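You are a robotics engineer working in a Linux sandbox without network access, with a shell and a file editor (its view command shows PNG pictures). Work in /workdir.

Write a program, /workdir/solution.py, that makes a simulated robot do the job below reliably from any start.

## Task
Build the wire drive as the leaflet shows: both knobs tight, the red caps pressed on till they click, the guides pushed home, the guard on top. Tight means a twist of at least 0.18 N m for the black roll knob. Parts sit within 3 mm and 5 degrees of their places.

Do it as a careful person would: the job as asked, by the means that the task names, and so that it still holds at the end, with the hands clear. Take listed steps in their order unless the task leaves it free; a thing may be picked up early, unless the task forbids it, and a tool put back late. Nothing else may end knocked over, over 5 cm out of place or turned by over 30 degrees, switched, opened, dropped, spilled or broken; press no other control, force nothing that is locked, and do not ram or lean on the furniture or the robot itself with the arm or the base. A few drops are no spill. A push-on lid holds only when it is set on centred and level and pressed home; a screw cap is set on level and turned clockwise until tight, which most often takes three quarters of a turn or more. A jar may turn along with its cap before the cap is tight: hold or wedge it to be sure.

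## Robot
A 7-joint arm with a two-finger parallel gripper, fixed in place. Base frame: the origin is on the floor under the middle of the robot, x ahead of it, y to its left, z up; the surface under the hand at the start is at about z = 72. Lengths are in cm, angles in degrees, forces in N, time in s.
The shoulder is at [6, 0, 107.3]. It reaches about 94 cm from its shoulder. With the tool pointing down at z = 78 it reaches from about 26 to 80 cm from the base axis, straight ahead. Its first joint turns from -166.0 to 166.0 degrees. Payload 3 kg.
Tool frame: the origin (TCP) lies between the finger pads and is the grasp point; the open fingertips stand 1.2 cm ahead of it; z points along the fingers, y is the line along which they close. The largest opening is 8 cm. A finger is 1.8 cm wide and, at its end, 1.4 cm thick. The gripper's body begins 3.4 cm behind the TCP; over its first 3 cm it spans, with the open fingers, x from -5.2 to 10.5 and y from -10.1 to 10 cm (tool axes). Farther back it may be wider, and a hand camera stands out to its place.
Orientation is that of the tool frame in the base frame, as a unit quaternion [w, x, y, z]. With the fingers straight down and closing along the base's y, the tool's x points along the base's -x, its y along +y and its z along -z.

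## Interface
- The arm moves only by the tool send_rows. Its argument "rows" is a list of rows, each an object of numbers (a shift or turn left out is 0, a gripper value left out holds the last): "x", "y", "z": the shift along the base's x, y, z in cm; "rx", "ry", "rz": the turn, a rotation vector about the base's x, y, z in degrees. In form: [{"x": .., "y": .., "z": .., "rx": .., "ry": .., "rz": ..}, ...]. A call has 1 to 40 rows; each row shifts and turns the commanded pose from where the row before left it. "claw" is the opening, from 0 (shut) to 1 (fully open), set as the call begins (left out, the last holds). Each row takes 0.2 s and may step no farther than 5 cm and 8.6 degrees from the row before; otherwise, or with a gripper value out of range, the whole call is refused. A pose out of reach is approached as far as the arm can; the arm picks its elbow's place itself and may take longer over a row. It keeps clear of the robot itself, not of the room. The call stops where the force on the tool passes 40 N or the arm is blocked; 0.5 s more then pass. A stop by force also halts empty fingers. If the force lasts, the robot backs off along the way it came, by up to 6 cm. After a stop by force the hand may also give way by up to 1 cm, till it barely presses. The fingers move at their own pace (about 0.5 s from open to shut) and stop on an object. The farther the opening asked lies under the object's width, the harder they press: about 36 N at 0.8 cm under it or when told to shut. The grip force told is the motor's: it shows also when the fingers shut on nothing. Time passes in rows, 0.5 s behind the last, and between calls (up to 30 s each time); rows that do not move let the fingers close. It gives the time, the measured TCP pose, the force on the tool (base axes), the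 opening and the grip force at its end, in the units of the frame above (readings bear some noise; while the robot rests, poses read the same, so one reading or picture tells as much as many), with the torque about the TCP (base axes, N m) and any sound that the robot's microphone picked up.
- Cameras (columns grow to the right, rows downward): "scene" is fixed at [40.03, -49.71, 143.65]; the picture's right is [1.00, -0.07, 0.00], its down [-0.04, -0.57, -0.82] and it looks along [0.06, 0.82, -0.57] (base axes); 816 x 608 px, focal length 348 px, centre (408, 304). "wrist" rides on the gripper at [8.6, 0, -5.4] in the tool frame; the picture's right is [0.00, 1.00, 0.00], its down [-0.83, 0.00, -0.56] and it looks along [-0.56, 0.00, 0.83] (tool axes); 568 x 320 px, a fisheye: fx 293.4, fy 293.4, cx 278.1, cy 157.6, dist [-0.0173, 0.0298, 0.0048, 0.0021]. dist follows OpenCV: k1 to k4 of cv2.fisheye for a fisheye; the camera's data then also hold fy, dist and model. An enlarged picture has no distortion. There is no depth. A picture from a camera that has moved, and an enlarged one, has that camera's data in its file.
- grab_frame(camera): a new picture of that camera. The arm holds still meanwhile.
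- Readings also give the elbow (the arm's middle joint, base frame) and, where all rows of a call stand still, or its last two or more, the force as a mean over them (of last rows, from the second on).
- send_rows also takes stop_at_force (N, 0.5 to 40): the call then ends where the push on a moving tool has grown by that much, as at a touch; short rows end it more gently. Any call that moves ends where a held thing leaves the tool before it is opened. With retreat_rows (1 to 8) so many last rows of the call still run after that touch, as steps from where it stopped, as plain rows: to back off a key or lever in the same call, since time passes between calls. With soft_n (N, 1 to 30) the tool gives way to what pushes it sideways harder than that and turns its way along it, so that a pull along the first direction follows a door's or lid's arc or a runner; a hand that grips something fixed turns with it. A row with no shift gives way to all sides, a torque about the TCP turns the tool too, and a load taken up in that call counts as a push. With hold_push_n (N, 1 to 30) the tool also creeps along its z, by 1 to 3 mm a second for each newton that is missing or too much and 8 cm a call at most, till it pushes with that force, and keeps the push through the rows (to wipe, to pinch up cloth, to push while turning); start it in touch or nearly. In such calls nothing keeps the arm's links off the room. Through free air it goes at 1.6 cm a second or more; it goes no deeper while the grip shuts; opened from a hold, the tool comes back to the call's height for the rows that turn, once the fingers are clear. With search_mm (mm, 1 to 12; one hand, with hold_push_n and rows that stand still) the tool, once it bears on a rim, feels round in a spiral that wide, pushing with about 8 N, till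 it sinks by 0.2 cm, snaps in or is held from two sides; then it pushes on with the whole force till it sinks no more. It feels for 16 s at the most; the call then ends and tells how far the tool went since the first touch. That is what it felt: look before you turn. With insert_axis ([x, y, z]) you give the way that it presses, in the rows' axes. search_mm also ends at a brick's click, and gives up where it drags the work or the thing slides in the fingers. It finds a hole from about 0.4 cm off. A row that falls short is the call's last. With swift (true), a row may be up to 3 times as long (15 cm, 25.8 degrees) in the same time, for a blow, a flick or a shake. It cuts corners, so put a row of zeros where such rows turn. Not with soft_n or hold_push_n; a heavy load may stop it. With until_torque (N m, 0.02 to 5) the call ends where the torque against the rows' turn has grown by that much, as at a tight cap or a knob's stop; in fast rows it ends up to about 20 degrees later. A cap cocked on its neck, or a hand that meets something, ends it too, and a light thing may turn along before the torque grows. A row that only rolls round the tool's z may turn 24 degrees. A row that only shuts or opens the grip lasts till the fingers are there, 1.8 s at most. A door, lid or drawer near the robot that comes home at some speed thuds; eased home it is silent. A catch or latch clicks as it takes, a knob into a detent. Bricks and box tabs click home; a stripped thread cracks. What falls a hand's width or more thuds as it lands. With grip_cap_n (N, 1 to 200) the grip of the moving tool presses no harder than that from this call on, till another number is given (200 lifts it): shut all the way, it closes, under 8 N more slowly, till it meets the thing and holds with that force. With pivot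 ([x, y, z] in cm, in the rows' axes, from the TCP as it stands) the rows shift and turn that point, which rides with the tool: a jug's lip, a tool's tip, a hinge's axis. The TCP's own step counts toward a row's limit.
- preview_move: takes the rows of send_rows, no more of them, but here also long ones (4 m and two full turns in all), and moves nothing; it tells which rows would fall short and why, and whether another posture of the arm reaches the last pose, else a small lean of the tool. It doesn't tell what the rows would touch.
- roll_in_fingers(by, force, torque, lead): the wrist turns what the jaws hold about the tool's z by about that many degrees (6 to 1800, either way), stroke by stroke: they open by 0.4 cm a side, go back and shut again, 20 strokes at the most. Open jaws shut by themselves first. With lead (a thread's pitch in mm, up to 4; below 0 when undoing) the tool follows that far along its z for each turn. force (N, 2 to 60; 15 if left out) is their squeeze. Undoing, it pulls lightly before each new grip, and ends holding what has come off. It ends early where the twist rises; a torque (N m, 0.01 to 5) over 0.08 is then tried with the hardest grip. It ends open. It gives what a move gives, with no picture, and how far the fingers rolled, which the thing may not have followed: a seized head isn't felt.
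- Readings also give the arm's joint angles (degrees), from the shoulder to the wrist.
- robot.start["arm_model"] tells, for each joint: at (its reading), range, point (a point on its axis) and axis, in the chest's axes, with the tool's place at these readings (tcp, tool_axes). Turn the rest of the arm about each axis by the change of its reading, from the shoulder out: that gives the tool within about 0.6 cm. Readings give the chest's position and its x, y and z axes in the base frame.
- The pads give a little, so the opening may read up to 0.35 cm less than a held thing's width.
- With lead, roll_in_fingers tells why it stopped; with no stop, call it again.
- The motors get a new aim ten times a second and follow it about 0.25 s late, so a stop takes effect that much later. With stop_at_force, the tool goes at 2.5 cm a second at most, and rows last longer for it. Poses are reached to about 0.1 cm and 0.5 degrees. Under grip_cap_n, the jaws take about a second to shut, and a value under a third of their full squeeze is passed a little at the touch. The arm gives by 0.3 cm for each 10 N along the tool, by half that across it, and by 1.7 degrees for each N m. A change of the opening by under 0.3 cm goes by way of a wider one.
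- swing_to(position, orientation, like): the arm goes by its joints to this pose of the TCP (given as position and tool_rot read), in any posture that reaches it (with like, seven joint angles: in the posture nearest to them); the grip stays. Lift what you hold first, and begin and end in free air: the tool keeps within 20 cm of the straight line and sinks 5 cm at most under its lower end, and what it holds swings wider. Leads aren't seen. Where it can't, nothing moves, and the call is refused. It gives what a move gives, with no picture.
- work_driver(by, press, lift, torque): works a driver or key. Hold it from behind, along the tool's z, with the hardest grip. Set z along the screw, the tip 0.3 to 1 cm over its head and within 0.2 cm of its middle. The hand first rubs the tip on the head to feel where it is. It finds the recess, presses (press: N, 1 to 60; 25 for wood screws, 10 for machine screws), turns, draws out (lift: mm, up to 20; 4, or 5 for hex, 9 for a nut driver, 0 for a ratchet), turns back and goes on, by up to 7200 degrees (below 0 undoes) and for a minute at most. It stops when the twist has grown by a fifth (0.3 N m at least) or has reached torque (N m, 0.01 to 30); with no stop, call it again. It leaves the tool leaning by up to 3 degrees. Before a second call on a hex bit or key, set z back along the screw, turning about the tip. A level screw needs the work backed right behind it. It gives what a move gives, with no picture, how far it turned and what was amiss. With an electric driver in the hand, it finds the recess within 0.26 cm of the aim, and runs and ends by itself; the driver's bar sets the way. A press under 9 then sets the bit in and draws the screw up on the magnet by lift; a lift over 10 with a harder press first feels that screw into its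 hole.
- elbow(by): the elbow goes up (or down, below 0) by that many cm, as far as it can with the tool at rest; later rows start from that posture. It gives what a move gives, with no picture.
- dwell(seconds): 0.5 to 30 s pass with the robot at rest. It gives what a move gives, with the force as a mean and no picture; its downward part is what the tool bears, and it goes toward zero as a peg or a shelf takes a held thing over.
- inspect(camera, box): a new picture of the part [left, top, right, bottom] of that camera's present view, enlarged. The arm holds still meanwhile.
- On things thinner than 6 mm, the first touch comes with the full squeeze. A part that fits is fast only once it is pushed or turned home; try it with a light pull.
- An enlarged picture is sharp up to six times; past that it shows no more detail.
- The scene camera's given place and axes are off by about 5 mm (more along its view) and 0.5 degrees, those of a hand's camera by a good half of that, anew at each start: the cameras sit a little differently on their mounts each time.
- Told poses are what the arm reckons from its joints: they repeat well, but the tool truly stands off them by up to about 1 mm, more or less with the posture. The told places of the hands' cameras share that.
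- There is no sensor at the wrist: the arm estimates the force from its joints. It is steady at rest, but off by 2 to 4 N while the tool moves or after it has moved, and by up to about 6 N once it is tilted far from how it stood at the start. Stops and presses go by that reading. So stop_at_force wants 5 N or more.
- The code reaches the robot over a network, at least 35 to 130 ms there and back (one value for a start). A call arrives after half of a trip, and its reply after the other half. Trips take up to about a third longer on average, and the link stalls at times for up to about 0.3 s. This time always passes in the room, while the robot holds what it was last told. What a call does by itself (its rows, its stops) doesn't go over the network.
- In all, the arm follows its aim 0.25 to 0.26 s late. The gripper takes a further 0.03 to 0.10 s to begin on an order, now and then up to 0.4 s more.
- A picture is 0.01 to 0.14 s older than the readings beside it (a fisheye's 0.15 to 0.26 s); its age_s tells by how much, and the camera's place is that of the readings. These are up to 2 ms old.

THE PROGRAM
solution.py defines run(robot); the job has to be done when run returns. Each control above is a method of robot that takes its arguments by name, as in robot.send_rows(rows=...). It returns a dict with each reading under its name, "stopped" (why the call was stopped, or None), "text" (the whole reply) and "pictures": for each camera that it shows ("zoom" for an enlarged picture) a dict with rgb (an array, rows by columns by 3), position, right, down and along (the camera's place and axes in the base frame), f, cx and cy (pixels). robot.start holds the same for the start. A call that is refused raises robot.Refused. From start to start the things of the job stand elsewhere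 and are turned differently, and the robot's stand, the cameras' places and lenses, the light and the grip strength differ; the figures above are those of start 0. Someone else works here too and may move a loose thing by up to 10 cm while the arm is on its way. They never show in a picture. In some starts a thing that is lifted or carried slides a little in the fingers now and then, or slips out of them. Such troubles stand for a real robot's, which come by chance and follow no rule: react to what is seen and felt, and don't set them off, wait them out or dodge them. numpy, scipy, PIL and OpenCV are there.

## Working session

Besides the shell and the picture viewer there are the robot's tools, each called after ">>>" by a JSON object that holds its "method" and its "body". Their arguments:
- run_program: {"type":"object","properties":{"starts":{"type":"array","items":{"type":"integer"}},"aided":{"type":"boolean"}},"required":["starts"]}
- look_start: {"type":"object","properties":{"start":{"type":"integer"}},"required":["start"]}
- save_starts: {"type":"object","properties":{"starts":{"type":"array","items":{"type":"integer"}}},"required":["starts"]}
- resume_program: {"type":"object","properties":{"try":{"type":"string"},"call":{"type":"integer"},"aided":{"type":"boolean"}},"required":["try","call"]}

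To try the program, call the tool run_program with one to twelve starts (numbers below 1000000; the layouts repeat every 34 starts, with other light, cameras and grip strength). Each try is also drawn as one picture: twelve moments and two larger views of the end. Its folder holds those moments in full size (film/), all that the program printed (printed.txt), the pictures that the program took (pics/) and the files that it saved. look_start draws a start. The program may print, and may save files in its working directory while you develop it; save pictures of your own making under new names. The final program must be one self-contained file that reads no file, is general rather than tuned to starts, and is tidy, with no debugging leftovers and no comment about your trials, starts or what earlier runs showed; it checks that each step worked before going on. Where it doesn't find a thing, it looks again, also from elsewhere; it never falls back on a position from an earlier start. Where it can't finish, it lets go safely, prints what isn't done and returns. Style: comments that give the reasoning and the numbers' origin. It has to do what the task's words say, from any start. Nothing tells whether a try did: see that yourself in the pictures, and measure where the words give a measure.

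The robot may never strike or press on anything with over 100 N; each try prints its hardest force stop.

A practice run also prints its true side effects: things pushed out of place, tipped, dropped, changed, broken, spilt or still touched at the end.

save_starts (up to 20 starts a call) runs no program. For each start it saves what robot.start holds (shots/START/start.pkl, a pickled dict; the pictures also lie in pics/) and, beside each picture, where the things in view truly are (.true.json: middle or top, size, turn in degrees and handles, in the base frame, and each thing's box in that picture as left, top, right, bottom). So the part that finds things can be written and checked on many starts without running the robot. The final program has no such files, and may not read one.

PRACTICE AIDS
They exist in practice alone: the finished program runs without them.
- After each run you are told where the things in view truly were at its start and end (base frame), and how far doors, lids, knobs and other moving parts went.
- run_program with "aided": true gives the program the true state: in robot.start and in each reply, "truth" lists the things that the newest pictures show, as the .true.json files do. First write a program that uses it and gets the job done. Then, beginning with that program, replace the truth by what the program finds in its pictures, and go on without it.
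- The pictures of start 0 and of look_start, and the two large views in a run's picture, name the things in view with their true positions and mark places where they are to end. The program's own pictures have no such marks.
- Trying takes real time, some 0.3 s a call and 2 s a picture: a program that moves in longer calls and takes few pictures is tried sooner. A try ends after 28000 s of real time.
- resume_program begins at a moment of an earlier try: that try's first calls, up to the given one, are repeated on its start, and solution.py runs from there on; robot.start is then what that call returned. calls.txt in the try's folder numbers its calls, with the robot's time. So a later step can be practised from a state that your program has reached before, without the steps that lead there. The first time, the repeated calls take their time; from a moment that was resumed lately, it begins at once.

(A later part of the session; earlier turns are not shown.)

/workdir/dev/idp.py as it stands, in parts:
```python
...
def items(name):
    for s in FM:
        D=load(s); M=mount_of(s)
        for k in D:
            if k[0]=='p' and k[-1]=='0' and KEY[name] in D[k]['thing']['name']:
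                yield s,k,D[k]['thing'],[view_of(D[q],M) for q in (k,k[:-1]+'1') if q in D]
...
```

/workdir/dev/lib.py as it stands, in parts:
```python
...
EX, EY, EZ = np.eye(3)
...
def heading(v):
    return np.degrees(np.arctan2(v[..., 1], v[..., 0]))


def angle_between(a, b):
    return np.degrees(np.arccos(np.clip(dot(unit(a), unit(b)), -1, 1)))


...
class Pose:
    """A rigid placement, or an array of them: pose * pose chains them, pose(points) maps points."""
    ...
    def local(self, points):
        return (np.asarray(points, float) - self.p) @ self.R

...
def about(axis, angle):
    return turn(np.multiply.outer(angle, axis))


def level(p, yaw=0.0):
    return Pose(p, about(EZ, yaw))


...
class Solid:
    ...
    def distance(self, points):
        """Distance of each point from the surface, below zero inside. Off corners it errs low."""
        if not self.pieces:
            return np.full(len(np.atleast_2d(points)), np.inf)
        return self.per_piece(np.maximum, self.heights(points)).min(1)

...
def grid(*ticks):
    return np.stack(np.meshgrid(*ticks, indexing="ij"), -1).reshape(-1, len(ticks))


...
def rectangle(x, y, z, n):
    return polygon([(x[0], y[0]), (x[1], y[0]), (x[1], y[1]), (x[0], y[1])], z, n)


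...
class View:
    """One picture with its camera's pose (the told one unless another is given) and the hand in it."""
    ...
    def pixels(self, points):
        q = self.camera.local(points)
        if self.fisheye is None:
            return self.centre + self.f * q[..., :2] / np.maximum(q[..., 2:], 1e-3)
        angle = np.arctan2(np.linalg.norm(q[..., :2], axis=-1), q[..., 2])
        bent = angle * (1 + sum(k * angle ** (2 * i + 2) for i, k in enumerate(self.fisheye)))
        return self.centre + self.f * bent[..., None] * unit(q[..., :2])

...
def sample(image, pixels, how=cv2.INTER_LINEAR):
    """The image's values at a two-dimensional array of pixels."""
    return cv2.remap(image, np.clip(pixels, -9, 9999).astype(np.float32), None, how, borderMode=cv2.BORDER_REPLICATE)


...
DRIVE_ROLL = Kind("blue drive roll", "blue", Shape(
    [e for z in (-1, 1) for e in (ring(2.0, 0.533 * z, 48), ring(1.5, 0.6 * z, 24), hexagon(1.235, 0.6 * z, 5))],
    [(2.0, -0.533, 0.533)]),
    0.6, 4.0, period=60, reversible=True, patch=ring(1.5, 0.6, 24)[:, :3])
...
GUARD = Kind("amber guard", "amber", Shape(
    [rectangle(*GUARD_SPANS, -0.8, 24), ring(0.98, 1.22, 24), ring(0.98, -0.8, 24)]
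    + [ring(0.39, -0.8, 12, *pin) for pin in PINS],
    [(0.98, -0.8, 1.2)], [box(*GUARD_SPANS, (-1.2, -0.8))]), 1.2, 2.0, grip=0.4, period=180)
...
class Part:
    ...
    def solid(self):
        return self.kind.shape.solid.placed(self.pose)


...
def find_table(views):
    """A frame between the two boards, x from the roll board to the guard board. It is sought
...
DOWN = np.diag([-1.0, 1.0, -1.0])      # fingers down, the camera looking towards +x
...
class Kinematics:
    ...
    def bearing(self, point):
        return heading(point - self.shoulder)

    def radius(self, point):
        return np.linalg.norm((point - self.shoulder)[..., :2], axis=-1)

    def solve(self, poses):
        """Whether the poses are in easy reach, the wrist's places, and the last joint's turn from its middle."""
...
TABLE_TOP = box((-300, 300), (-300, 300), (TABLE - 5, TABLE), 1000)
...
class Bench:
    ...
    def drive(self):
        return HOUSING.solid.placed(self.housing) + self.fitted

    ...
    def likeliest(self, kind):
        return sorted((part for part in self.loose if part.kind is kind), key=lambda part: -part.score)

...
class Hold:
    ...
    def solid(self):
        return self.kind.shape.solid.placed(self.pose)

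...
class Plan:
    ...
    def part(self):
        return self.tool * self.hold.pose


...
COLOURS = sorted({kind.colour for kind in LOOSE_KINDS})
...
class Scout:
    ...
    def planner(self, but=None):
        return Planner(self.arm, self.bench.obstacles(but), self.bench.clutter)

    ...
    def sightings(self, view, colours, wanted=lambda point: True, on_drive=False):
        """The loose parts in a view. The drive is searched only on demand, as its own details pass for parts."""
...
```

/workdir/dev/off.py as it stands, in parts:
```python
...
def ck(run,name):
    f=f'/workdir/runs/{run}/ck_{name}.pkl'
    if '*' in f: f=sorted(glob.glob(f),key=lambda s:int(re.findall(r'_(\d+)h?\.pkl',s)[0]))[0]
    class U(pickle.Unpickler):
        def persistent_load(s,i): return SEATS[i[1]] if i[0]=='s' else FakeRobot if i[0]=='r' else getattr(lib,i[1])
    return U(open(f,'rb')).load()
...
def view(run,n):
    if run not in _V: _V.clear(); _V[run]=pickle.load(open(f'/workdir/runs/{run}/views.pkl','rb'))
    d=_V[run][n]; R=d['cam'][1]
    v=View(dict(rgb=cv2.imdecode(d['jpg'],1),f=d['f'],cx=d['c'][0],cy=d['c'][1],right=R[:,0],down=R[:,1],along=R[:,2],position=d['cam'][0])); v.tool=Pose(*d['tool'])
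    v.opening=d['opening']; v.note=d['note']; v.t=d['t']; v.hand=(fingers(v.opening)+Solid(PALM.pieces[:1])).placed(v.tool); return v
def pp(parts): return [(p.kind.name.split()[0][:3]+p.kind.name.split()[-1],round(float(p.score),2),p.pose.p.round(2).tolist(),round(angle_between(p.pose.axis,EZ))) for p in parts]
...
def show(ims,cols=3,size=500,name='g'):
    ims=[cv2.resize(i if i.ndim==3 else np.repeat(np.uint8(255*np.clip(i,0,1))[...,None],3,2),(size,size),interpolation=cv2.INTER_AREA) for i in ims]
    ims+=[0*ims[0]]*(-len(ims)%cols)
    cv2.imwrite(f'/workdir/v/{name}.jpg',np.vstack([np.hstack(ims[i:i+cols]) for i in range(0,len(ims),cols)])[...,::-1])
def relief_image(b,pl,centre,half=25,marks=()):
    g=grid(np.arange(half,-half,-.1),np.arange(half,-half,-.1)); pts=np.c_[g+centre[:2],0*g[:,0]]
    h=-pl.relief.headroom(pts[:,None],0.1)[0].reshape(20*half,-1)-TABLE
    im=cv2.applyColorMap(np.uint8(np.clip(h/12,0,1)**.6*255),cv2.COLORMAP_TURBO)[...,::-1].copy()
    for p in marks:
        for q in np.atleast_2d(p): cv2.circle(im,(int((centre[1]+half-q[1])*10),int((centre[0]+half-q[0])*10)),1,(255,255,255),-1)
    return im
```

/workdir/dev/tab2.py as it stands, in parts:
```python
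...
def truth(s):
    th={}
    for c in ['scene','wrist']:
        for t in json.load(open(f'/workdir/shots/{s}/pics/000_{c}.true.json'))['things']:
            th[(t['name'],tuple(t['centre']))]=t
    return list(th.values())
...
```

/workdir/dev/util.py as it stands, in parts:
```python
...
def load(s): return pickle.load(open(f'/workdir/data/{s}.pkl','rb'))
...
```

```bash
cd /workdir; cat dev/reg.py dev/mkreg.py dev/t6.py dev/xs.py dev/holds.py; python3 -c "
import json;d=json.load(open('shots/9/pics/000_scene.true.json'));print(json.dumps(d)[:3500])"
```

```text
from off import *
from multiprocessing import Pool
import collections
cv2.setNumThreads(1)
import os; NOTRACK=os.environ.get("NT")
def one(it):
    run,n,c,T,moved,sv=it; b=ck(run,c); v=view(run,n); t=time.process_time()
    if NOTRACK: b.bench.loose=b.bench.likeliest(GUARD)
    F=b.sightings(v,COLOURS); dt=time.process_time()-t
    scr=b.bench.drive+b.bench.leaflet; out=[]; used=[]
    for name,p in T:
        k=[k for k in LOOSE_KINDS if k.name==name][0]
        near=[f for f in F if f.kind is k and np.linalg.norm((f.pose.p-p)[:2])<1.6]; used+=near
        if v.shows(p+ring(k.reach,0.6,8)[:,:3],b.bench.drive,8).all():
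            f=max(near,key=lambda f:f.score,default=None)
            out.append((name,'miss',0,0) if f is None else (name,'ok' if np.linalg.norm(f.pose.p-p)<(0.7 if sv else .45) else 'off',f.score,np.linalg.norm(f.pose.p-p)))
    out+=[(f.kind.name,'false',f.score,tuple(f.pose.p.round())) for f in F if f not in used and f.kind.name not in moved]
    return it,out,dt
if __name__=='__main__':
    items=pickle.load(open('/workdir/data/reg.pkl','rb')); sv=sys.argv[1]=='s'
    items=[i for i in items if i[5]==sv][::int(sys.argv[2]) if len(sys.argv)>2 else 1]
    res=Pool(2).map(one,items,4); S=collections.defaultdict(lambda:collections.defaultdict(list)); bad=[]
    for it,out,dt in res:
        for name,what,score,e in out:
            S[name][what].append(score)
            if what in('miss','off') or what=='false' and score>.5 or what=='ok' and score<.5: bad.append(f"{it[0][1:3]}_{it[0][9:]}#{it[1]} {name.split()[0][:3]}{name.split()[-1]} {what} {score:.2f}"+(f' e{e:.1f}' if what=='off' else ''))
    for name,d in S.items(): print(f'{name:20s} ok {len(d["ok"]):3d} med {np.median(d["ok"] or [0]):.2f} p10 {np.percentile(d["ok"] or [0],10):.2f} | off {len(d["off"])} miss {len(d["miss"])} | false {len(d["false"])} max {max(d["false"],default=0):.2f}')
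    print(len(items),'views',round(np.mean([r[2] for r in res]),1),'s each'); print('; '.join(bad[:int(sys.argv[3]) if len(sys.argv)>3 else 60]))
# builds data/reg.pkl: list of (run, n, ckname, present truth parts, moved kinds)
from off import *
import json,os
def truth(s):
    T=[]
    for c in ('scene','wrist'):
        t=json.load(open(f'/workdir/shots/{s%34}/pics/000_{c}.true.json'))
        T+=[u for u in (t if isinstance(t,list) else t['things']) if not any(u['name']==w['name'] and u['centre']==w['centre'] for w in T)]
    return [(t['name'],np.array(t['centre'])) for t in T if t['name'] in [k.name for k in LOOSE_KINDS]]
items=[]
for run in sorted(sum([[os.path.basename(p) for p in glob.glob(f'/workdir/runs/{r}_*')] for r in sys.argv[1:]],[])):
    T=truth(int(run.split('start')[1])); print(run,len(T),end='; '); moved=set(); c='survey1'; seen=[]; surveys=0; kind=None
    L=open(f'/workdir/runs/{run}/printed.txt').read().split('\n'); insurvey=False
    for l in L:
        m=re.match(r'\[ *([\d.]+)\] === (\d+) (.*)',l)
        if m:
            kind=m[3].replace('(held)','').strip(); f=glob.glob(f'/workdir/runs/{run}/ck_{m[2]}_{float(m[1]):.0f}.pkl')
            if f and float(m[1])>0: c=f'{m[2]}_{float(m[1]):.0f}'
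        if 'shape ROLL_BOARD' in l: surveys+=1; insurvey=True
        if '  survey' in l or 'SETBACK' in l: insurvey=False
        if ' plan ' in l: at=np.array(re.findall(r'plan \S+ \[([^\]]*)\]',l)[0].split(),float)
        if '  grip' in l: T=[t for t in T if not (t[0]==kind and np.linalg.norm(t[1]-at)<3.5)]
        if 'put down' in l or 'not home' in l or 'not go in' in l: moved.add(kind)
        m=re.search(r'found #(\d+)',l)
        if m and not (insurvey and surveys>2):
            v=view(run,int(m[1]))
            if not any(alike(v.camera,o,1.5,5) and abs(f_-v.f)<50 for o,f_ in seen):
                seen.append((v.camera,v.f)); items.append((run,int(m[1]),c,list(T),set(moved),insurvey))
pickle.dump(items,open('/workdir/data/reg.pkl','wb')); print(len(items),sum(i[5] for i in items))
import sys,pickle,time,json; from lib import *
exec(open('/workdir/dev/aid.py').read())
from tab2 import truth
class R: pass
for s in map(int,sys.argv[1:]):
    r=R(); r.start=pickle.load(open(f'/workdir/shots/{s}/start.pkl','rb')); b=Builder(r); LOG[:]=[b]; truth_bench(b,truth(s)); B=b.bench
    for seat in SEATS:
        part=B.likeliest(seat.kind)[0]; t=time.time(); pl=b.planner(part); t1=time.time(); g=pl.pick(part,seat,B.housing); t2=time.time()
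        if g:
            p=pl.seating(g.hold,seat,B.housing); pl.route(g.tool,np.zeros((0,3)))
            print(f'{seat.kind.name:22} {g.cost:5.1f} hold',g.hold.pose.p.round(2),'askew',round(angle_between(g.hold.pose.axis,-EZ)),*(('seat',round(p.cost,1),'yaw',round(wrap(tool_yaw(p.tool.R)-B.housing.yaw)),'drop',round(p.part.p[2]-(B.housing*seat.pose).p[2],2)) if p else ()),f'{t1-t:.1f} {t2-t1:.1f} {time.time()-t2:.1f}')
        else: print(seat.kind.name,'none')
        B.loose.remove(part); B.done.append(seat)
def _run(robot):
    b=Builder(robot); b.arm.calibrate(); b.survey()
    pickle.dump(robot.start['pictures']['scene'],open('scene.pkl','wb'))
import re,glob,sys,numpy as np,collections
np.set_printoptions(suppress=True,precision=2,linewidth=170)
D=collections.defaultdict(list)
for f in sorted(sum([glob.glob(f'/workdir/runs/{r}_*/printed.txt') for r in sys.argv[1:]],[])):
    kind=None; plan=None
    for l in open(f):
        if '===' in l: kind=' '.join(l.split('===')[1].split()[1:4]).replace(' (held)',''); plan=None
        elif ' plan ' in l: plan=np.array(re.findall(r'\[([^\]]*)\] askew',l)[0].split(),float); ask=int(l.split('askew')[1].split()[0])
        elif ' hold #' in l and plan is not None:
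            p=np.array(re.findall(r'open \S+ \[([^\]]*)\]',l)[0].split(),float); a=float(l.split('a=')[1].split()[0])
            D[kind].append(np.r_[p-plan,a,ask,float(l.split('open')[1].split()[0])]); plan=None
for k,v in D.items():
    v=np.array(v); print(f'{k:22s}',len(v),'mean',v.mean(0)[:4],'sd',v.std(0)[:4],'open',v[:,5].min(),v[:,5].max())
{"time_s": 0.0, "things": [{"name": "wire drive housing", "centre": [66.9, 32.8, 78.1], "size": [17.0, 17.8, 12.2], "yaw": 37.0, "tilt": 0, "foot_top_z": [72.0, 84.2], "box": [196, 233, 298, 335]}, {"name": "brass thrust washer", "centre": [40.8, 43.8, 74.2], "size": [2.8, 2.8, 0.4], "yaw": -45.0, "tilt": 0, "foot_top_z": [74.0, 74.4], "box": [340, 369, 355, 384]}, {"name": "blue drive roll", "centre": [61.1, 66.1, 72.6], "size": [4.0, 3.9, 1.2], "yaw": 84.0, "tilt": 0, "foot_top_z": [72.0, 73.2], "box": [181, 451, 208, 476]}, {"name": "black pressure roll", "centre": [79.2, 3.2, 73.8], "size": [4.0, 4.0, 1.2], "yaw": -47.0, "tilt": 0, "foot_top_z": [73.2, 74.4], "box": [261, 187, 278, 201]}, {"name": "brass thrust washer", "centre": [46.7, 37.9, 74.2], "size": [2.8, 2.8, 0.4], "yaw": -45.0, "tilt": 0, "foot_top_z": [74.0, 74.4], "box": [325, 335, 339, 348]}, {"name": "blue drive roll", "centre": [52.8, 46.8, 73.8], "size": [4.0, 3.9, 1.2], "yaw": -172.0, "tilt": 0, "foot_top_z": [73.2, 74.4], "box": [274, 363, 296, 385]}, {"name": "black pressure roll", "centre": [67.1, 9.4, 72.6], "size": [4.0, 4.0, 1.2], "yaw": 33.0, "tilt": 0, "foot_top_z": [72.0, 73.2], "box": [294, 217, 311, 232]}, {"name": "white inlet guide", "centre": [55.4, 57.7, 73.9], "size": [1.5, 1.5, 4.3], "yaw": 44.0, "tilt": 90, "foot_top_z": [73.1, 74.8], "box": [240, 413, 252, 437]}, {"name": "brass outlet guide", "centre": [80.9, 14.2, 73.9], "size": [1.5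, 1.5, 4.3], "yaw": -132.0, "tilt": 90, "foot_top_z": [73.1, 74.8], "box": [236, 215, 246, 228]}, {"name": "brass guide block", "centre": [49.2, 54.3, 75.1], "size": [1.6, 1.0, 3.8], "yaw": 92.0, "tilt": 0, "foot_top_z": [73.2, 77.0], "box": [275, 407, 289, 422]}, {"name": "amber guard", "centre": [88.4, 22.2, 75.2], "size": [16.4, 10.4, 2.4], "yaw": -42.0, "tilt": 0, "foot_top_z": [74.0, 76.4], "box": [167, 210, 229, 272]}, {"name": "black roll knob", "centre": [65.1, 58.6, 73.4], "size": [2.6, 2.6, 2.8], "yaw": 79.0, "tilt": 0, "foot_top_z": [72.0, 74.8], "box": [185, 406, 205, 422]}, {"name": "red axle cap", "centre": [62.1, 13.7, 72.7], "size": [1.8, 1.8, 1.4], "yaw": 100.0, "tilt": 0, "foot_top_z": [72.0, 73.3], "box": [309, 237, 318, 246]}, {"name": "black roll knob", "centre": [46.1, 31.2, 73.4], "size": [2.6, 2.6, 2.8], "yaw": 164.0, "tilt": 0, "foot_top_z": [72.0, 74.8], "box": [340, 308, 353, 324]}, {"name": "red axle cap", "centre": [61.2, 18.2, 72.7], "size": [1.8, 1.8, 1.4], "yaw": 4.0, "tilt": 0, "foot_top_z": [72.0, 73.3], "box": [305, 252, 314, 261]}, {"name": "roll board", "centre": [50.9, 47.9, 73.3], "size": [17.0, 27.0, 2.6], "yaw": -45.0, "tilt": 0, "foot_top_z": [72.0, 74.6], "box": [213, 321, 374, 459]}]}
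```

View /workdir/start0/pics/000_scene.png

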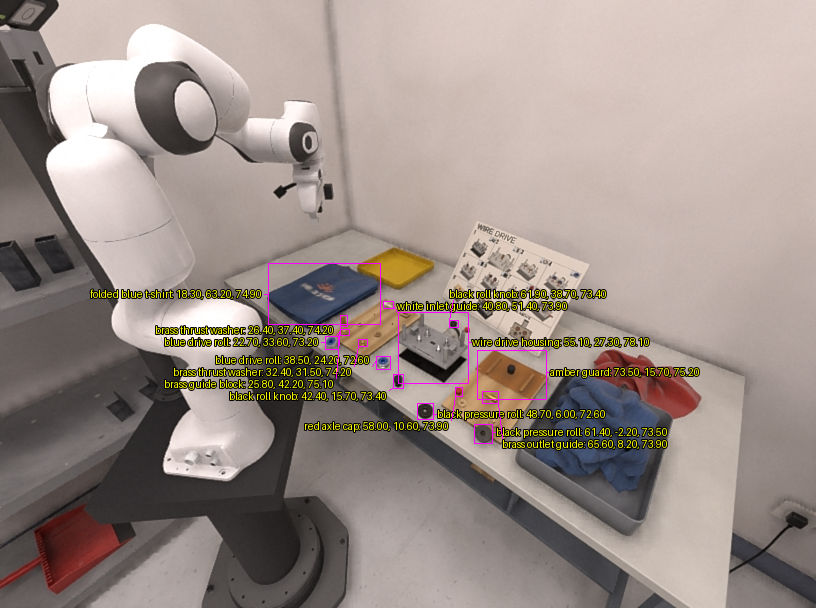

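```bash
cd /workdir/dev; export OMP_NUM_THREADS=1 OPENBLAS_NUM_THREADS=1; cat tab2.py; cat > t12.py <<'E'
from off import *
from tab2 import truth
import collections
D=collections.defaultdict(list)
for s in range(34):
    T=truth(s)
    rb=[t for t in T if t['name']=='roll board']; gb=[t for t in T if t['name']=='guard board']
    if not rb or not gb: print(s,'no boards',len(rb),len(gb)); continue
    a,b=np.array(rb[0]['centre']),np.array(gb[0]['centre'])
    F=level((a+b)/2,heading(b-a))
    for t in T: D[t['name']].append(np.r_[F.local(t['centre'])[:2],t['size'],s])
for k,v in D.items():
    v=np.array(v); print(f'{k:25s}',len(v),'u',v[:,0].min().round(1),v[:,0].max().round(1),'v',v[:,1].min().round(1),v[:,1].max().round(1),v[0,2:5])
E
python3 t12.py
```

```text
import json, numpy as np, pickle
def truth(s):
    th={}
    for c in ['scene','wrist']:
        for t in json.load(open(f'/workdir/shots/{s}/pics/000_{c}.true.json'))['things']:
            th[(t['name'],tuple(t['centre']))]=t
    return list(th.values())
if __name__=='__main__':
  for s in range(34):
    th=truth(s)
    odd=[(t['name'].split()[0][:3]+t['name'].split()[-1],t['tilt'],t['centre'][2]) for t in th if t['tilt']!=0 and 'let guide' not in t['name']]
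    parts=[t for t in th if not any(k in t['name'] for k in ['board','shirt','housing','guard'])]
    P=np.array([t['centre'][:2] for t in parts]); d=np.linalg.norm(P[:,None]-P[None],axis=2)+np.eye(len(P))*99
    i,j=np.unravel_index(d.argmin(),d.shape)
    print(s,len(parts),odd,'| closest',round(d.min(),1),parts[i]['name'],'/',parts[j]['name'])
0 no boards 0 0
1 no boards 1 0
2 no boards 1 0
3 no boards 0 1
4 no boards 1 0
5 no boards 0 1
6 no boards 1 0
7 no boards 0 1
8 no boards 1 0
9 no boards 1 0
10 no boards 1 0
11 no boards 0 0
12 no boards 0 1
13 no boards 0 0
14 no boards 0 1
15 no boards 0 1
16 no boards 1 0
17 no boards 0 0
18 no boards 0 1
19 no boards 0 1
20 no boards 1 0
21 no boards 0 1
22 no boards 1 0
23 no boards 1 0
24 no boards 1 0
25 no boards 1 0
26 no boards 0 1
27 no boards 0 1
28 no boards 1 0
29 no boards 1 0
30 no boards 1 0
31 no boards 0 0
32 no boards 0 0
33 no boards 1 0
```

```bash
cd /workdir/dev; export OMP_NUM_THREADS=1 OPENBLAS_NUM_THREADS=1; grep -n "def truth_bench" -A25 *.py | head -50; python3 - <<'E'
from tab2 import truth
import collections
for s in (0,1,3,9):
    print(s,[(t['name'],t['centre'],t['yaw']) for t in truth(s) if any(k in t['name'] for k in ('board','shirt','housing','guard','tray','bin','leaf'))])
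print(collections.Counter(t['name'] for s in range(34) for t in truth(s)))
E
```

```text
0 [('wire drive housing', [55.1, 27.3, 78.1], -44.0), ('amber guard', [73.5, 15.7, 75.2], -45.0), ('folded blue t-shirt', [18.3, 63.2, 74.9], -44.0)]
1 [('wire drive housing', [46.2, 48.5, 78.1], 41.0), ('amber guard', [66.5, 36.1, 75.2], -45.0), ('roll board', [30.4, 61.6, 73.3], -42.0)]
3 [('wire drive housing', [19.6, 57.2, 78.1], -24.0), ('amber guard', [41.5, 57.5, 75.2], 0.0), ('guard board', [41.5, 50.5, 73.1], 0.0)]
9 [('wire drive housing', [66.9, 32.8, 78.1], 37.0), ('amber guard', [88.4, 22.2, 75.2], -42.0), ('roll board', [50.9, 47.9, 73.3], -45.0)]
Counter({'brass thrust washer': 68, 'blue drive roll': 68, 'black pressure roll': 68, 'black roll knob': 68, 'red axle cap': 68, 'wire drive housing': 34, 'white inlet guide': 34, 'brass outlet guide': 34, 'brass guide block': 34, 'amber guard': 34, 'roll board': 17, 'guard board': 11, 'folded blue t-shirt': 2})
```

```bash
cd /workdir/dev; export OMP_NUM_THREADS=1 OPENBLAS_NUM_THREADS=1; cat > t12.py <<'E'
from off import *
from tab2 import truth
import collections
D=collections.defaultdict(list); TB={}
for s in range(34):
    T=truth(s); st=pickle.load(open(f'/workdir/shots/{s}/start.pkl','rb'))
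    F=find_table([View(st['pictures'][n]) for n in ('scene','wrist')]); TB[s]=(F.p,F.R)
    for t in T: D[t['name']].append(np.r_[F.local(t['centre'])[:2],t['size'],s])
for k,v in D.items():
    v=np.array(v); print(f'{k:25s}',len(v),'u',v[:,0].min().round(1),v[:,0].max().round(1),'v',v[:,1].min().round(1),v[:,1].max().round(1),v[0,2:5])
pickle.dump(TB,open('/workdir/data/tables.pkl','wb'))
im=np.full((600,1000,3),255,np.uint8)
cols={'washer':(200,160,0),'drive roll':(0,0,255),'pressure':(0,0,0),'knob':(120,0,160),'cap':(255,0,0),'inlet':(0,200,200),'outlet':(255,120,0),'block':(0,160,0)}
for k,v in D.items():
    for c,col in cols.items():
        if c in k:
            for r in v: cv2.circle(im,(int(500+10*r[0]),int(300-10*r[1])),4,col,-1)
for u in (-22,22): cv2.rectangle(im,(500+10*u-85,165),(500+10*u+85,435),(0,0,0))
cv2.imwrite('/workdir/v/g.jpg',im[...,::-1])
E
python3 t12.py
```

```text
wire drive housing        34 u -4.2 4.6 v -1.8 9.3 [17.  17.8 12.2]
brass thrust washer       68 u -30.0 -16.5 v -11.8 -8.5 [2.8 2.8 0.4]
blue drive roll           68 u -35.6 7.1 v -20.6 19.2 [4.  3.9 1.2]
black pressure roll       68 u -6.1 30.6 v -19.6 17.2 [4.  4.  1.2]
white inlet guide         34 u -28.9 -23.7 v 8.3 11.6 [1.5 1.5 4.3]
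brass outlet guide        34 u 19.8 26.4 v -5.9 -2.0 [1.5 1.5 4.3]
brass guide block         34 u -31.5 12.9 v -16.2 21.5 [1.6 1.  3.8]
amber guard               34 u 20.9 26.5 v 5.0 8.7 [16.4 10.4  2.4]
black roll knob           68 u -33.3 3.5 v -18.8 21.7 [2.6 2.6 2.8]
red axle cap              68 u -14.4 31.8 v -21.0 18.3 [1.8 1.8 1.4]
folded blue t-shirt       2 u -50.1 -49.9 v 1.1 2.5 [28.6 37.2  2. ]
roll board                17 u -24.3 -21.3 v -1.6 1.3 [17.  27.   2.6]
guard board               11 u 20.6 26.5 v -0.9 1.8 [17.  27.   2.3]
```

View /workdir/v/g.jpg

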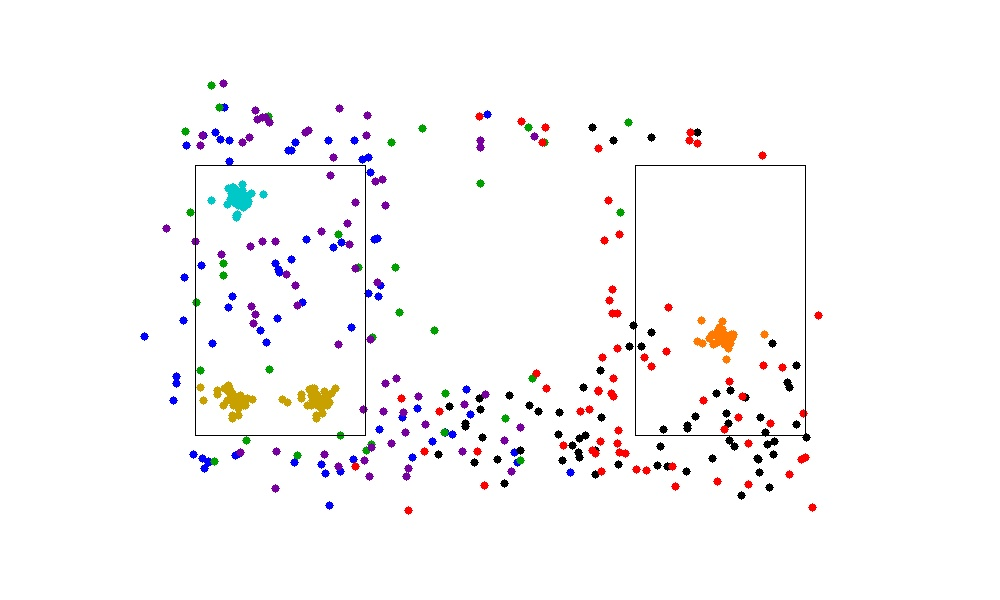

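```bash
cd /workdir/dev; export OMP_NUM_THREADS=1 OPENBLAS_NUM_THREADS=1; cat > t13.py <<'E'
# survey sightings -> pickle, with features
from off import *
from multiprocessing import Pool
cv2.setNumThreads(1)
def one(it):
    run,n,c,T,moved,sv=it; b=ck(run,c); v=view(run,n); b.bench.loose=b.bench.likeliest(GUARD)
    F=b.sightings(v,COLOURS); out=[]
    B=b.bench; furn=TABLE_TOP+B.boards+B.drive
    for f in F:
        true=any(name==f.kind.name and np.linalg.norm((f.pose.p-p)[:2])<1.6 for name,p in T)
        out.append((run,n,f.kind.name,true or f.kind.name in moved,f.score,B.table.local(f.pose.p),angle_between(f.pose.axis,EZ),B.drive.distance(f.solid.wire).min(),furn.distance(f.solid.wire).min(),f.pose.p,f.pose.R))
    return out
if __name__=='__main__':
    items=[i for i in pickle.load(open('/workdir/data/reg.pkl','rb')) if i[5]]
    items=[i for i in items if i[2]=='survey1' or i[0].startswith('019')]
    print(len(items)); t=time.time()
    res=sum(Pool(2).map(one,items,3),[]); pickle.dump(res,open('/workdir/data/sight.pkl','wb')); print(time.time()-t)
    for r in res:
        if not r[3] and r[4]>.45: print(r[0],r[1],r[2].split()[-1],round(r[4],2),r[5].round(1),round(r[6]),round(r[7],1),round(r[8],1))
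E
python3 t13.py
```

```text
48
211.10269927978516
020_start0 1 guide 0.61 [-32.4  23.    0.7] 90 23.8 -0.0
020_start0 1 knob 0.57 [-34.8 -27.5   1.4] 0 26.7 -0.0
020_start0 3 knob 0.47 [-2.5  7.5  1.2] 90 0.2 -0.0
020_start0 4 guide 0.51 [ 1.1 15.9  0.7] 90 3.0 -0.0
020_start0 5 knob 0.51 [38.3  0.   1.2] 90 26.8 0.0
020_start0 6 knob 0.46 [35.8 -8.2  1.2] 90 24.5 -0.0
020_start0 6 cap 0.45 [38.8 28.9  1. ] 100 28.8 -0.0
020_start0 10 knob 0.58 [-31.3 -26.3   1.4] 0 23.2 0.0
020_start0 10 knob 0.53 [-43.5 -20.    1.2] 90 35.3 -0.0
020_start0 10 block 0.52 [-32.4  23.7   0.5] 90 23.7 0.0
020_start0 12 block 0.58 [-32.3  23.    0.5] 90 23.6 -0.0
020_start0 15 knob 0.51 [36.7 16.8  1.6] 21 26.0 0.0
020_start12 1 knob 0.57 [-9.8 -3.9  2.4] 90 0.4 0.4
020_start12 1 knob 0.51 [-20.9 -26.2   1.3] 77 20.1 0.0
020_start12 1 block 0.49 [-39.6  24.    0.5] 90 29.4 0.0
020_start12 2 knob 0.57 [-3.5  9.   1.2] 90 -0.0 -0.0
020_start12 2 knob 0.52 [-1.5 -8.6  1.2] 90 1.4 -0.0
020_start12 2 knob 0.45 [-9.8 -2.7  3. ] 154 0.0 0.0
020_start12 4 washer 0.49 [-12.1   3.7   0.8] 24 1.5 0.0
020_start12 4 knob 0.46 [-10.8 -26.8   1.6] 20 20.3 0.0
020_start12 5 knob 0.67 [36.2 -2.4  1.3] 73 27.1 -0.0
020_start12 5 knob 0.47 [ 32.7 -13.6   1.6] 18 24.3 0.0
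020_start12 5 knob 0.46 [36.  15.1  1.2] 90 26.1 -0.0
020_start12 8 knob 0.54 [-44.5 -17.6   1.2] 90 32.8 -0.0
020_start12 9 knob 0.49 [-9.7  4.6  1.3] 84 -0.0 -0.0
020_start12 9 knob 0.45 [-3.8  8.   2.4] 90 0.0 0.0
020_start12 10 knob 0.58 [ -5.7 -18.9   1.2] 90 12.3 -0.0
020_start12 10 block 0.53 [-32.7  24.9   0.5] 90 23.3 -0.0
020_start12 11 block 0.68 [21.6 -4.   2. ] 90 12.4 -0.0
020_start12 12 knob 0.54 [37.1 -2.3  1.2] 90 28.0 -0.0
020_start12 13 block 0.54 [23.2 -3.4  3.4] 5 14.8 -0.0
020_start12 13 knob 0.52 [36.5 14.9  1.6] 21 26.9 0.0
020_start18 1 block 0.74 [-28.2  20.9   0.5] 90 16.8 0.0
020_start18 1 guide 0.51 [-30.7  23.4   0.7] 90 19.4 -0.0
020_start18 3 block 0.46 [19.8 -2.   3.6] 8 11.6 0.3
020_start18 5 knob 0.6 [37.9 -4.1  1.4] 71 29.0 -0.0
020_start2 1 guide 0.54 [-46.1   0.2   0.7] 90 38.4 -0.0
020_start2 2 knob 0.61 [ 0.4 10.   2.4] 90 -0.4 -0.4
020_start2 2 guide 0.58 [-33.1  24.3   0.7] 90 27.3 -0.0
020_start2 5 knob 0.62 [37.3  0.6  1.4] 71 24.0 -0.0
020_start2 5 guide 0.48 [12.6 -3.2  0.8] 90 0.3 0.0
020_start2 5 guide 0.46 [13.   2.1  1.9] 90 1.1 0.4
020_start2 6 cap 0.52 [38.7 29.9  0.9] 16 25.7 0.0
020_start2 6 knob 0.49 [36.9  0.7  1.6] 20 23.7 0.0
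020_start3 1 block 0.54 [-26.7 -10.2   3.9] 0 18.6 -0.1
020_start3 1 block 0.5 [-30.1  22.7   0.5] 90 27.5 0.0
020_start3 1 guide 0.48 [-46.1  22.6   0.7] 90 42.2 -0.0
020_start3 2 knob 0.55 [-6.2  3.5  2.4] 78 0.3 0.3
020_start3 5 knob 0.56 [41.2 -0.6  1.8] 154 26.7 -0.0
020_start3 5 knob 0.47 [39.  -7.5  1. ] 68 27.1 -0.4
020_start3 5 roll 0.46 [19.7 14.7  2.6] 25 6.8 0.0
020_start3 5 knob 0.46 [38.7  6.2  1.4] 70 21.4 -0.0
020_start3 5 knob 0.46 [40.6 17.7  1.2] 90 20.0 0.0
020_start3 6 knob 0.49 [ 18.3 -11.9   2.4] 90 10.3 0.0
020_start3 6 knob 0.48 [41.5 16.7  1.7] 29 20.0 -0.0
020_start3 6 knob 0.46 [38.9 -7.7  1.4] 68 27.1 -0.0
020_start3 6 knob 0.45 [38.8  5.1  1.4] 68 22.0 -0.0
020_start9 1 guide 0.57 [-33.4  23.6   0.8] 90 26.3 0.0
020_start9 2 guide 0.63 [-45.1  22.5   0.7] 90 36.2 -0.0
020_start9 2 guide 0.55 [-41.1  22.3   0.8] 90 32.4 0.0
020_start9 5 knob 0.48 [36.9  0.2  1.2] 90 26.4 0.0
020_start9 6 cap 0.47 [38.2 28.8  0.9] 90 24.6 -0.0
```

```bash
cd /workdir; for s in 0 2 3 9 12 18; do echo "== $s"; grep -h "SETBACK" runs/020_start$s/printed.txt | cut -c1-70 | awk '{$1="";$2="";print}' | sort | uniq -c | tr '\n' ';'; echo; done; grep -n "40 N\|passed\|force" runs/020_start3/printed.txt | grep -v "stop_at_force" | cut -c1-260 | head; grep -h "twist\|screwed" runs/020_start*/printed.txt | cut -c1-60 | awk '{printf "%s %s %s %s | ", $(NF>4?2:2),$3,$4,$5}' | cut -c1-2500
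```

```text
== 0
      6   SETBACK it was not found;      1   SETBACK the boards, the leaflet and the housing were not all;     11   it was not found;
== 2
      3   SETBACK it does not go in;      2   SETBACK it is no longer there;      2   SETBACK it is not home;      2   it was not found;      1   the boards, the leaflet and the housing were not all;      2   the hand cannot get at it;
== 3
      2   SETBACK it is no longer there;      1   SETBACK it is not home;      4   SETBACK it was not found;      4   it was not found;      4   the boards, the leaflet and the housing were not all;      1   the hand cannot get at it;
== 9
      4   SETBACK the boards, the leaflet and the housing were not all;     10   SETBACK the hand cannot get at it;      1   SETBACK the hand did not get there;
== 12
     14   SETBACK the hand cannot get at it;
== 18
     12   SETBACK it is no longer there;      2   SETBACK it was not found;
259:[ 748.2]    send_rows n=2 {} -> [22.26 54.6  83.45] err [ 0.014  0.005 -0.074] F [ 0.7  1.1 -1.1] M [-0.06, 0.16, 0.01] op 0.0 | ['stops so far: 1, the hardest at 40 N']
260:[ 749.2]    send_rows n=2 {'claw': 0.6} -> [22.27 54.59 87.47] err [ 0.024 -0.005 -0.054] F [ 1.2 -0.3 -1. ] M [0.06, 0.1, 0.06] op 4.82 | ['stops so far: 1, the hardest at 40 N']
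268:[ 752.3]    send_rows n=4 {'claw': 1.0} -> [20.57 53.03 91.29] err [-0.003  0.027  0.003] F [ 0.6  0.4 -2. ] M [0.01, 0.05, 0.02] op 7.99 | ['stops so far: 1, the hardest at 40 N']
270:[ 757.6]    send_rows n=4 {'claw': 1.0} -> [ 15.67  48.41 101.24] err [-0.008  0.022  0.016] F [ 0.5  0.9 -0.2] M [0.02, 0.01, 0.0] op 7.99 | ['stops so far: 1, the hardest at 40 N']
272:[ 768.1]    send_rows n=12 {'claw': 1.0} -> [ -5.04  40.   103.24] err [-0.084 -0.061 -0.061] F [ 1.2 -1.1  0.7] M [0.14, 0.04, -0.01] op 7.99 | ['stops so far: 1, the hardest at 40 N']
273:[ 769.8]    send_rows n=5 {'claw': 1.0} -> [ -4.9   57.08 103.26] err [ 0.056  0.019 -0.041] F [ 0.9 -0.7 -0.3] M [0.05, -0.08, -0.07] op 7.99 | ['stops so far: 1, the hardest at 40 N']
274:[ 771.7]    send_rows n=6 {'claw': 1.0} -> [ 17.07  56.98 103.3 ] err [ 0.026 -0.081 -0.001] F [ 0.2 -0.5  1.3] M [0.1, -0.14, 0.02] op 7.99 | ['stops so far: 1, the hardest at 40 N']
275:[ 773.5]    send_rows n=5 {'claw': 1.0} -> [ 17.    40.06 103.23] err [-0.044 -0.001 -0.071] F [ 0.9 -1.6  1.1] M [0.19, 0.02, -0.06] op 7.99 | ['stops so far: 1, the hardest at 40 N']
276:[ 775.7]    send_rows n=7 {'claw': 1.0} -> [ 40.03  40.02 103.32] err [-0.014 -0.041  0.019] F [ 0.5 -1.   0.4] M [0.14, 0.01, 0.06] op 7.99 | ['stops so far: 1, the hardest at 40 N']
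277:[ 777.6]    send_rows n=5 {'claw': 1.0} -> [ 39.94  57.11 103.27] err [-0.104  0.049 -0.031] F [-0.1 -2.  -0.5] M [0.27, -0.16, 0.01] op 7.99 | ['stops so far: 1, the hardest at 40 N']
585.9] twist 0.175 grip | 661.7] twist 0.457 grip | 679.6] twist 0.449 grip | 681.3] screwed 0.278  | 731.8] twist 0.164 grip | 810.3] twist 0.506 grip | 830.8] twist 0.544 grip | 832.6] screwed 0.361  | 305.9] twist -0.016 grip | 385.3] twist 0.222 grip | 404.4] twist 0.187 grip | 405.5] screwed 0.22  | 301.0] twist 0.076 grip | 377.7] twist 0.375 grip | 396.5] twist 0.329 grip | 397.8] screwed 0.276  | 477.8] twist 0.09 grip | 552.5] twist 0.409 grip | 570.8] twist 0.432 grip | 572.5] screwed 0.33  | 267.0] twist -0.015 grip | 347.9] twist 0.225 grip | 367.1] twist 0.256 grip | 368.4] screwed 0.255  | 486.0] twist -0.015 grip | 568.8] twist 0.21 grip | 587.9] twist 0.286 grip | 589.3] screwed 0.263  | 
```

```bash
cd /workdir; sed -n 240,266p runs/020_start3/printed.txt | sed -e 's/  */ /g' | cut -c1-230; grep -n "did not get there" -B6 runs/020_start9/printed.txt | sed -e 's/  */ /g' | cut -c1-230
```

```text
[ 714.7] housing #79 True a=0.59 [18.176 54.341 78.122] [ -0.1 0.1 -25.4]
[ 714.7] seated #79 a=0.66 [ 0.036 -0.004 0.022] [-0.5 0.6 0. ]
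[ 714.7] === 10 red axle cap 
[ 719.5] found #80 0.9s [('redcap', 0.63, [42.04, 37.75, 73.68], 1), ('brablock', 0.4, [41.67, 47.02, 73.69], 90)]
[ 719.5] plan 1.28 [42.034 37.751 74.559] yaw 50 lean 1 [ 0.005 -0.001 0.88 ] askew 0 1.2s
[ 721.9] found #81 0.2s [('redcap', 0.57, [42.0, 37.67, 73.75], 0)]
[ 728.4] hold #82 a=0.70 open 1.68 [-0.254 -0.004 0.987] axis [-0.008 -0.001 -1. ] spin -129.9
[ 728.4] grip 44.0
[ 728.4] seating 0.54 yaw 45 drop 0.0
[ 731.0] hold #83 a=0.74 open 1.68 [-0.279 -0.015 1.009] axis [-0.008 0.003 -1. ] spin -129.9
[ 731.0] housing #83 True a=0.82 [18.28 54.234 78.114] [ -0.1 0. -25.9]
[ 733.4] hold #84 a=0.65 open 1.68 [-0.321 -0.008 1.035] axis [ 0.054 -0.006 -0.999] spin -129.9
[ 733.4] housing #84 True a=0.72 [17.995 54.219 78.263] [ -0.1 0. -26. ]
[ 734.5] proud 1.04 F [ 0.3 -0.7 0.2]
[ 736.3] send_rows n=5 {'stop_at_force': 8} -> [21.67 54.51 82.12] err [-0.022 0.028 0.363] F [ 0.9 -0.7 1.5] M [0.16, 0.07, 0.13] op 1.68 | ['stopped in row 5: the force on the tool changed by as much as was asked; the commanded 
[ 736.3] proud 0.51 F [ 0.9 -0.7 1.5]
[ 739.3] housing #85 True a=0.75 [18.296 54.22 78.131] [ -0.2 0. -25.6]
[ 739.3] seated #85 a=0.18 [-0.004 0.006 0.157] [-0.6 -0.3 0. ]
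[ 747.2] send_rows n=13 {'stop_at_force': 13} -> [22.24 54.56 81.93] err [-0.003 -0.028 0.386] F [0.6 0.5 0. ] M [-0.08, 0.09, 0.09] op 0.0 | ['stops so far: 1, the hardest at 40 N', 'stopped in row 12: the force on the tool passe
[ 748.2] send_rows n=2 {} -> [22.26 54.6 83.45] err [ 0.014 0.005 -0.074] F [ 0.7 1.1 -1.1] M [-0.06, 0.16, 0.01] op 0.0 | ['stops so far: 1, the hardest at 40 N']
[ 749.2] send_rows n=2 {'claw': 0.6} -> [22.27 54.59 87.47] err [ 0.024 -0.005 -0.054] F [ 1.2 -0.3 -1. ] M [0.06, 0.1, 0.06] op 4.82 | ['stops so far: 1, the hardest at 40 N']
[ 749.2] pressed False 
[ 749.2] housing #86 True a=0.78 [18.276 54.214 78.135] [ -0.3 0.1 -25.6]
[ 749.2] seated #86 a=0.18 [-0.002 0.009 0.063] [-0.2 0. -0. ]
[ 749.2] SETBACK it is not home
red axle cap: it is not home; trying again
[ 750.8] send_rows n=2 {'stop_at_force': 20} -> [22.21 54.59 89.13] err [-0.041 -0.004 -0.07 ] F [ 1.4 -0.6 -2.2] M [0.09, 0.01, 0.02] op 4.82 | ['stops so far: 1, the hardest at 40 N']
20-[ 68.9] put down [46.847 43.667 75.071]
21-[ 68.9] === 0 brass guide block 
22-[ 71.2] found #10 0.6s [('bluroll', 0.81, [52.89, 46.88, 73.74], 0), ('brawasher', 0.76, [46.77, 37.87, 74.2], 0), ('brablock', 0.68, [46.41, 43.23, 75.08], 0), ('brawasher', 0.63, [40.87, 43.84, 74.17], 0)]
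23-[ 71.2] plan 0.27 [46.408 43.23 76.463] yaw 44 lean 0 [ 0. -0. 1.38] askew 0 0.8s
24-[ 73.5] found #11 0.6s [('brablock', 0.36, [47.12, 44.06, 73.93], 96)]
25-[ 78.3] send_rows n=11 {} -> [46.19 43.12 79.05] err [0.006 0.063 1.174] F [-1.2 -1.8 -1.8] M [0.27, -0.16, -0.05] op 1.89 | ['out of reach, approached as far as the arm can: row 8 (row 8: joint 5 at its end (1 is at the should
26:[ 78.3] SETBACK the hand did not get there
27:brass guide block: the hand did not get there; trying again
--
289-blue drive roll: the boards, the leaflet and the housing were not all found; trying again
290-Not fitted: blue drive roll, black roll knob, black roll knob, black pressure roll, black pressure roll, red axle cap, red axle cap, white inlet guide, brass outlet guide, amber guard
291-
292-
293-
294- 
295:END 4 done; [(0, 'the hand did not get there'), (4, 'the hand cannot get at it'), (4, 'the boards, the leaflet and th'), (4, 'the hand cannot get at it'), (4, 'the hand cannot get at it'), (4, 'the hand cannot get at it'), (4,
```

```bash
cd /workdir/dev; export OMP_NUM_THREADS=1 OPENBLAS_NUM_THREADS=1; python3 - <<'E'
import re,glob,numpy as np
for f in sorted(glob.glob('/workdir/runs/020_*/printed.txt')):
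    Z=[];prev=None
    for l in open(f):
        m=re.search(r'housing #(\d+) True a=(\S+) \[([^\]]*)\] \[([^\]]*)\]',l)
        if m: Z.append(np.r_[float(m[2]),np.array(m[3].split(),float),np.array(m[4].split(),float)])
    if Z:
        Z=np.array(Z); print(f[14:26],len(Z),'z med',np.median(Z[:,3]).round(3),np.round((Z[:,3]-np.median(Z[:,3]))*100).astype(int).tolist(),'tilt sd',Z[:,4:6].std(0).round(2))
E
ls /workdir/runs/020_start9/*.pkl | xargs -n1 basename | tr '\n' ' '; cat > t14.py <<'E'
from off import *
b=ck('020_start9','4_*'); B=b.bench
print(pp(B.likeliest(DRIVE_ROLL))); part=B.likeliest(DRIVE_ROLL)[0]
print(B.table.local(part.pose.p), b.arm.joints.radius(part.pose.p), b.arm.joints.shoulder)
pl=b.planner(part)
for lean in range(0,55,5):
    R=about(EZ,b.arm.joints.bearing(part.pose.p))@about(EY,-lean)@DOWN
    out=[]
    for dz in (0,5,10):
        for yaw in (0,180):
            t=Pose(part.pose.p+EZ*dz,R@about(EZ,yaw)); ok,w,roll=b.arm.joints.solve(t); out.append((bool(ok),round(float(np.linalg.norm(w-b.arm.joints.shoulder)),1),round(float(roll))))
    print(lean,out)
show([relief_image(b,pl,part.pose.p,25,[part.solid.wire])],1,600)
E
python3 t14.py
```

```text
020_start0/p 24 z med 78.17 [-4, 1, 0, 0, 1, 6, -2, -3, 2, 0, 1, 4, 1, 2, -1, -5, 0, 2, -2, -1, 1, -5, -11, -7] tilt sd [0.22 0.1 ]
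020_start18/ 19 z med 78.221 [-3, 3, 1, -2, 4, 3, -4, 1, -2, 3, -6, 1, 5, -3, 0, 0, -8, -3, 5] tilt sd [0.06 0.09]
020_start2/p 41 z med 78.194 [0, 1, 0, -2, 1, 3, -2, 1, 0, 0, 3, 10, -2, 1, -1, 3, 3, 3, -12, 0, 1, -2, -5, -5, 0, -3, 5, -2, 3, -4, 3, -5, 0, 4, -1, -2, -3, -2, 1, -5, -1] tilt sd [0.08 0.13]
020_start3/p 35 z med 78.133 [-1, 1, 0, 0, 3, 0, -3, 4, -2, -2, 1, 3, -1, 0, 2, -1, 1, 3, -2, 2, 1, 0, -3, 8, 3, -3, -6, 1, 2, -3, -1, -2, 13, 0, 0] tilt sd [0.1  0.08]
020_start9/p 12 z med 78.181 [-1, -1, -1, -1, 3, 4, -1, 2, 2, 0, 3, -1] tilt sd [0.1  0.06]
ck_0_0.pkl ck_0_59h.pkl ck_0_69.pkl ck_0_82.pkl ck_0_93h.pkl ck_1_103.pkl ck_1_116h.pkl ck_2_132.pkl ck_2_144h.pkl ck_3_159.pkl ck_3_170h.pkl ck_4_184.pkl ck_4_234.pkl ck_4_268.pkl ck_4_326.pkl ck_4_377.pkl ck_4_429.pkl ck_4_488.pkl ck_4_539.pkl ck_4_573.pkl ck_4_624.pkl ck_4_674.pkl ck_4_701.pkl ck_4_751.pkl ck_4_802.pkl ck_survey1.pkl ck_survey10.pkl ck_survey11.pkl ck_survey13.pkl ck_survey14.pkl ck_survey2.pkl ck_survey4.pkl ck_survey5.pkl ck_survey6.pkl ck_survey7.pkl ck_survey8.pkl views.pkl [('bluroll', 0.54, [61.12, 65.67, 72.96], 18)]
[-27.968  19.656   0.961] 85.74774270346443 [  5.99    0.001 107.29 ]
0 [(False, 78.1, 45), (False, 78.1, -135), (False, 77.4, 45), (False, 77.4, -135), (False, 77.0, 45), (False, 77.0, -135)]
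5 [(False, 76.6, 45), (False, 76.6, -135), (False, 75.8, 45), (False, 75.8, -135), (False, 75.3, 45), (False, 75.3, -135)]
10 [(False, 75.1, 45), (False, 75.1, -135), (False, 74.2, 45), (False, 74.2, -135), (False, 73.7, 45), (False, 73.7, -135)]
15 [(False, 73.8, 45), (False, 73.8, -135), (False, 72.8, 45), (False, 72.8, -135), (False, 72.2, 45), (False, 72.2, -135)]
20 [(False, 72.6, 45), (False, 72.6, -135), (False, 71.6, 45), (False, 71.6, -135), (True, 70.8, 45), (True, 70.8, -135)]
25 [(False, 71.7, 45), (False, 71.7, -135), (True, 70.5, 45), (True, 70.5, -135), (True, 69.6, 45), (True, 69.6, -135)]
30 [(True, 70.9, 45), (False, 70.9, -135), (True, 69.6, 45), (False, 69.6, -135), (True, 68.6, 45), (False, 68.6, -135)]
35 [(True, 70.3, 45), (False, 70.3, -135), (True, 68.9, 45), (False, 68.9, -135), (True, 67.8, 45), (False, 67.8, -135)]
40 [(True, 70.0, 45), (False, 70.0, -135), (True, 68.4, 45), (False, 68.4, -135), (True, 67.2, 45), (False, 67.2, -135)]
45 [(True, 69.9, 45), (False, 69.9, -135), (True, 68.2, 45), (False, 68.2, -135), (True, 66.8, 45), (False, 66.8, -135)]
50 [(True, 70.0, 45), (False, 70.0, -135), (True, 68.1, 45), (False, 68.1, -135), (True, 66.6, 45), (False, 66.6, -135)]
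```

View /workdir/v/g.jpg

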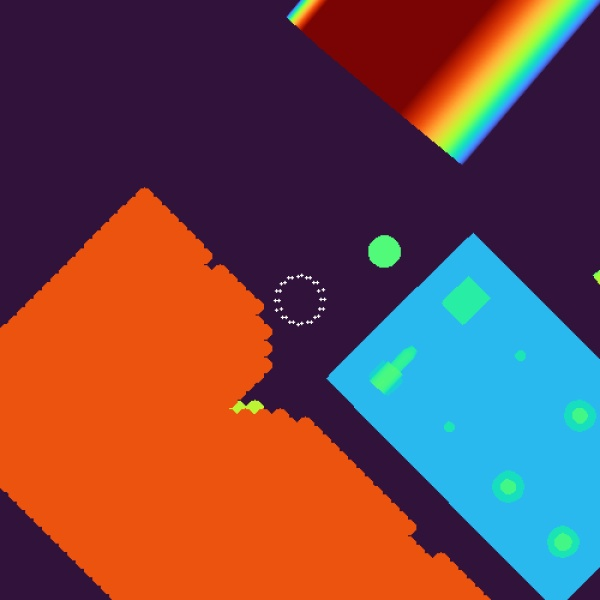

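```bash
cd /workdir/dev; export OMP_NUM_THREADS=1 OPENBLAS_NUM_THREADS=1; cat > t15.py <<'E'
from off import *
from tab2 import truth
print([t for t in truth(0) if 'shirt' in t['name']])
TB=pickle.load(open('/workdir/data/tables.pkl','rb')); ims=[]
for s in range(34):
    st=pickle.load(open(f'/workdir/shots/{s}/start.pkl','rb')); v=View(st['pictures']['scene']); F=Pose(*TB[s])
    g=grid(np.arange(50,-30,-.6),np.arange(-75,75,.6)); P=F(np.c_[g[:,1],g[:,0],0*g[:,0]])
    ims.append(sample(v.rgb,v.pixels(P).reshape(134,250,2)))
ims+=[0*ims[0]]
cv2.imwrite('/workdir/v/g.jpg',np.vstack([np.hstack(ims[i:i+5]) for i in range(0,35,5)])[...,::-1])
E
python3 t15.py
```

```text
[{'name': 'folded blue t-shirt', 'centre': [18.3, 63.2, 74.9], 'size': [28.6, 37.2, 2.0], 'yaw': -44.0, 'tilt': 0, 'foot_top_z': [74.0, 75.9], 'box': [205, -135, 501, 152]}]
```

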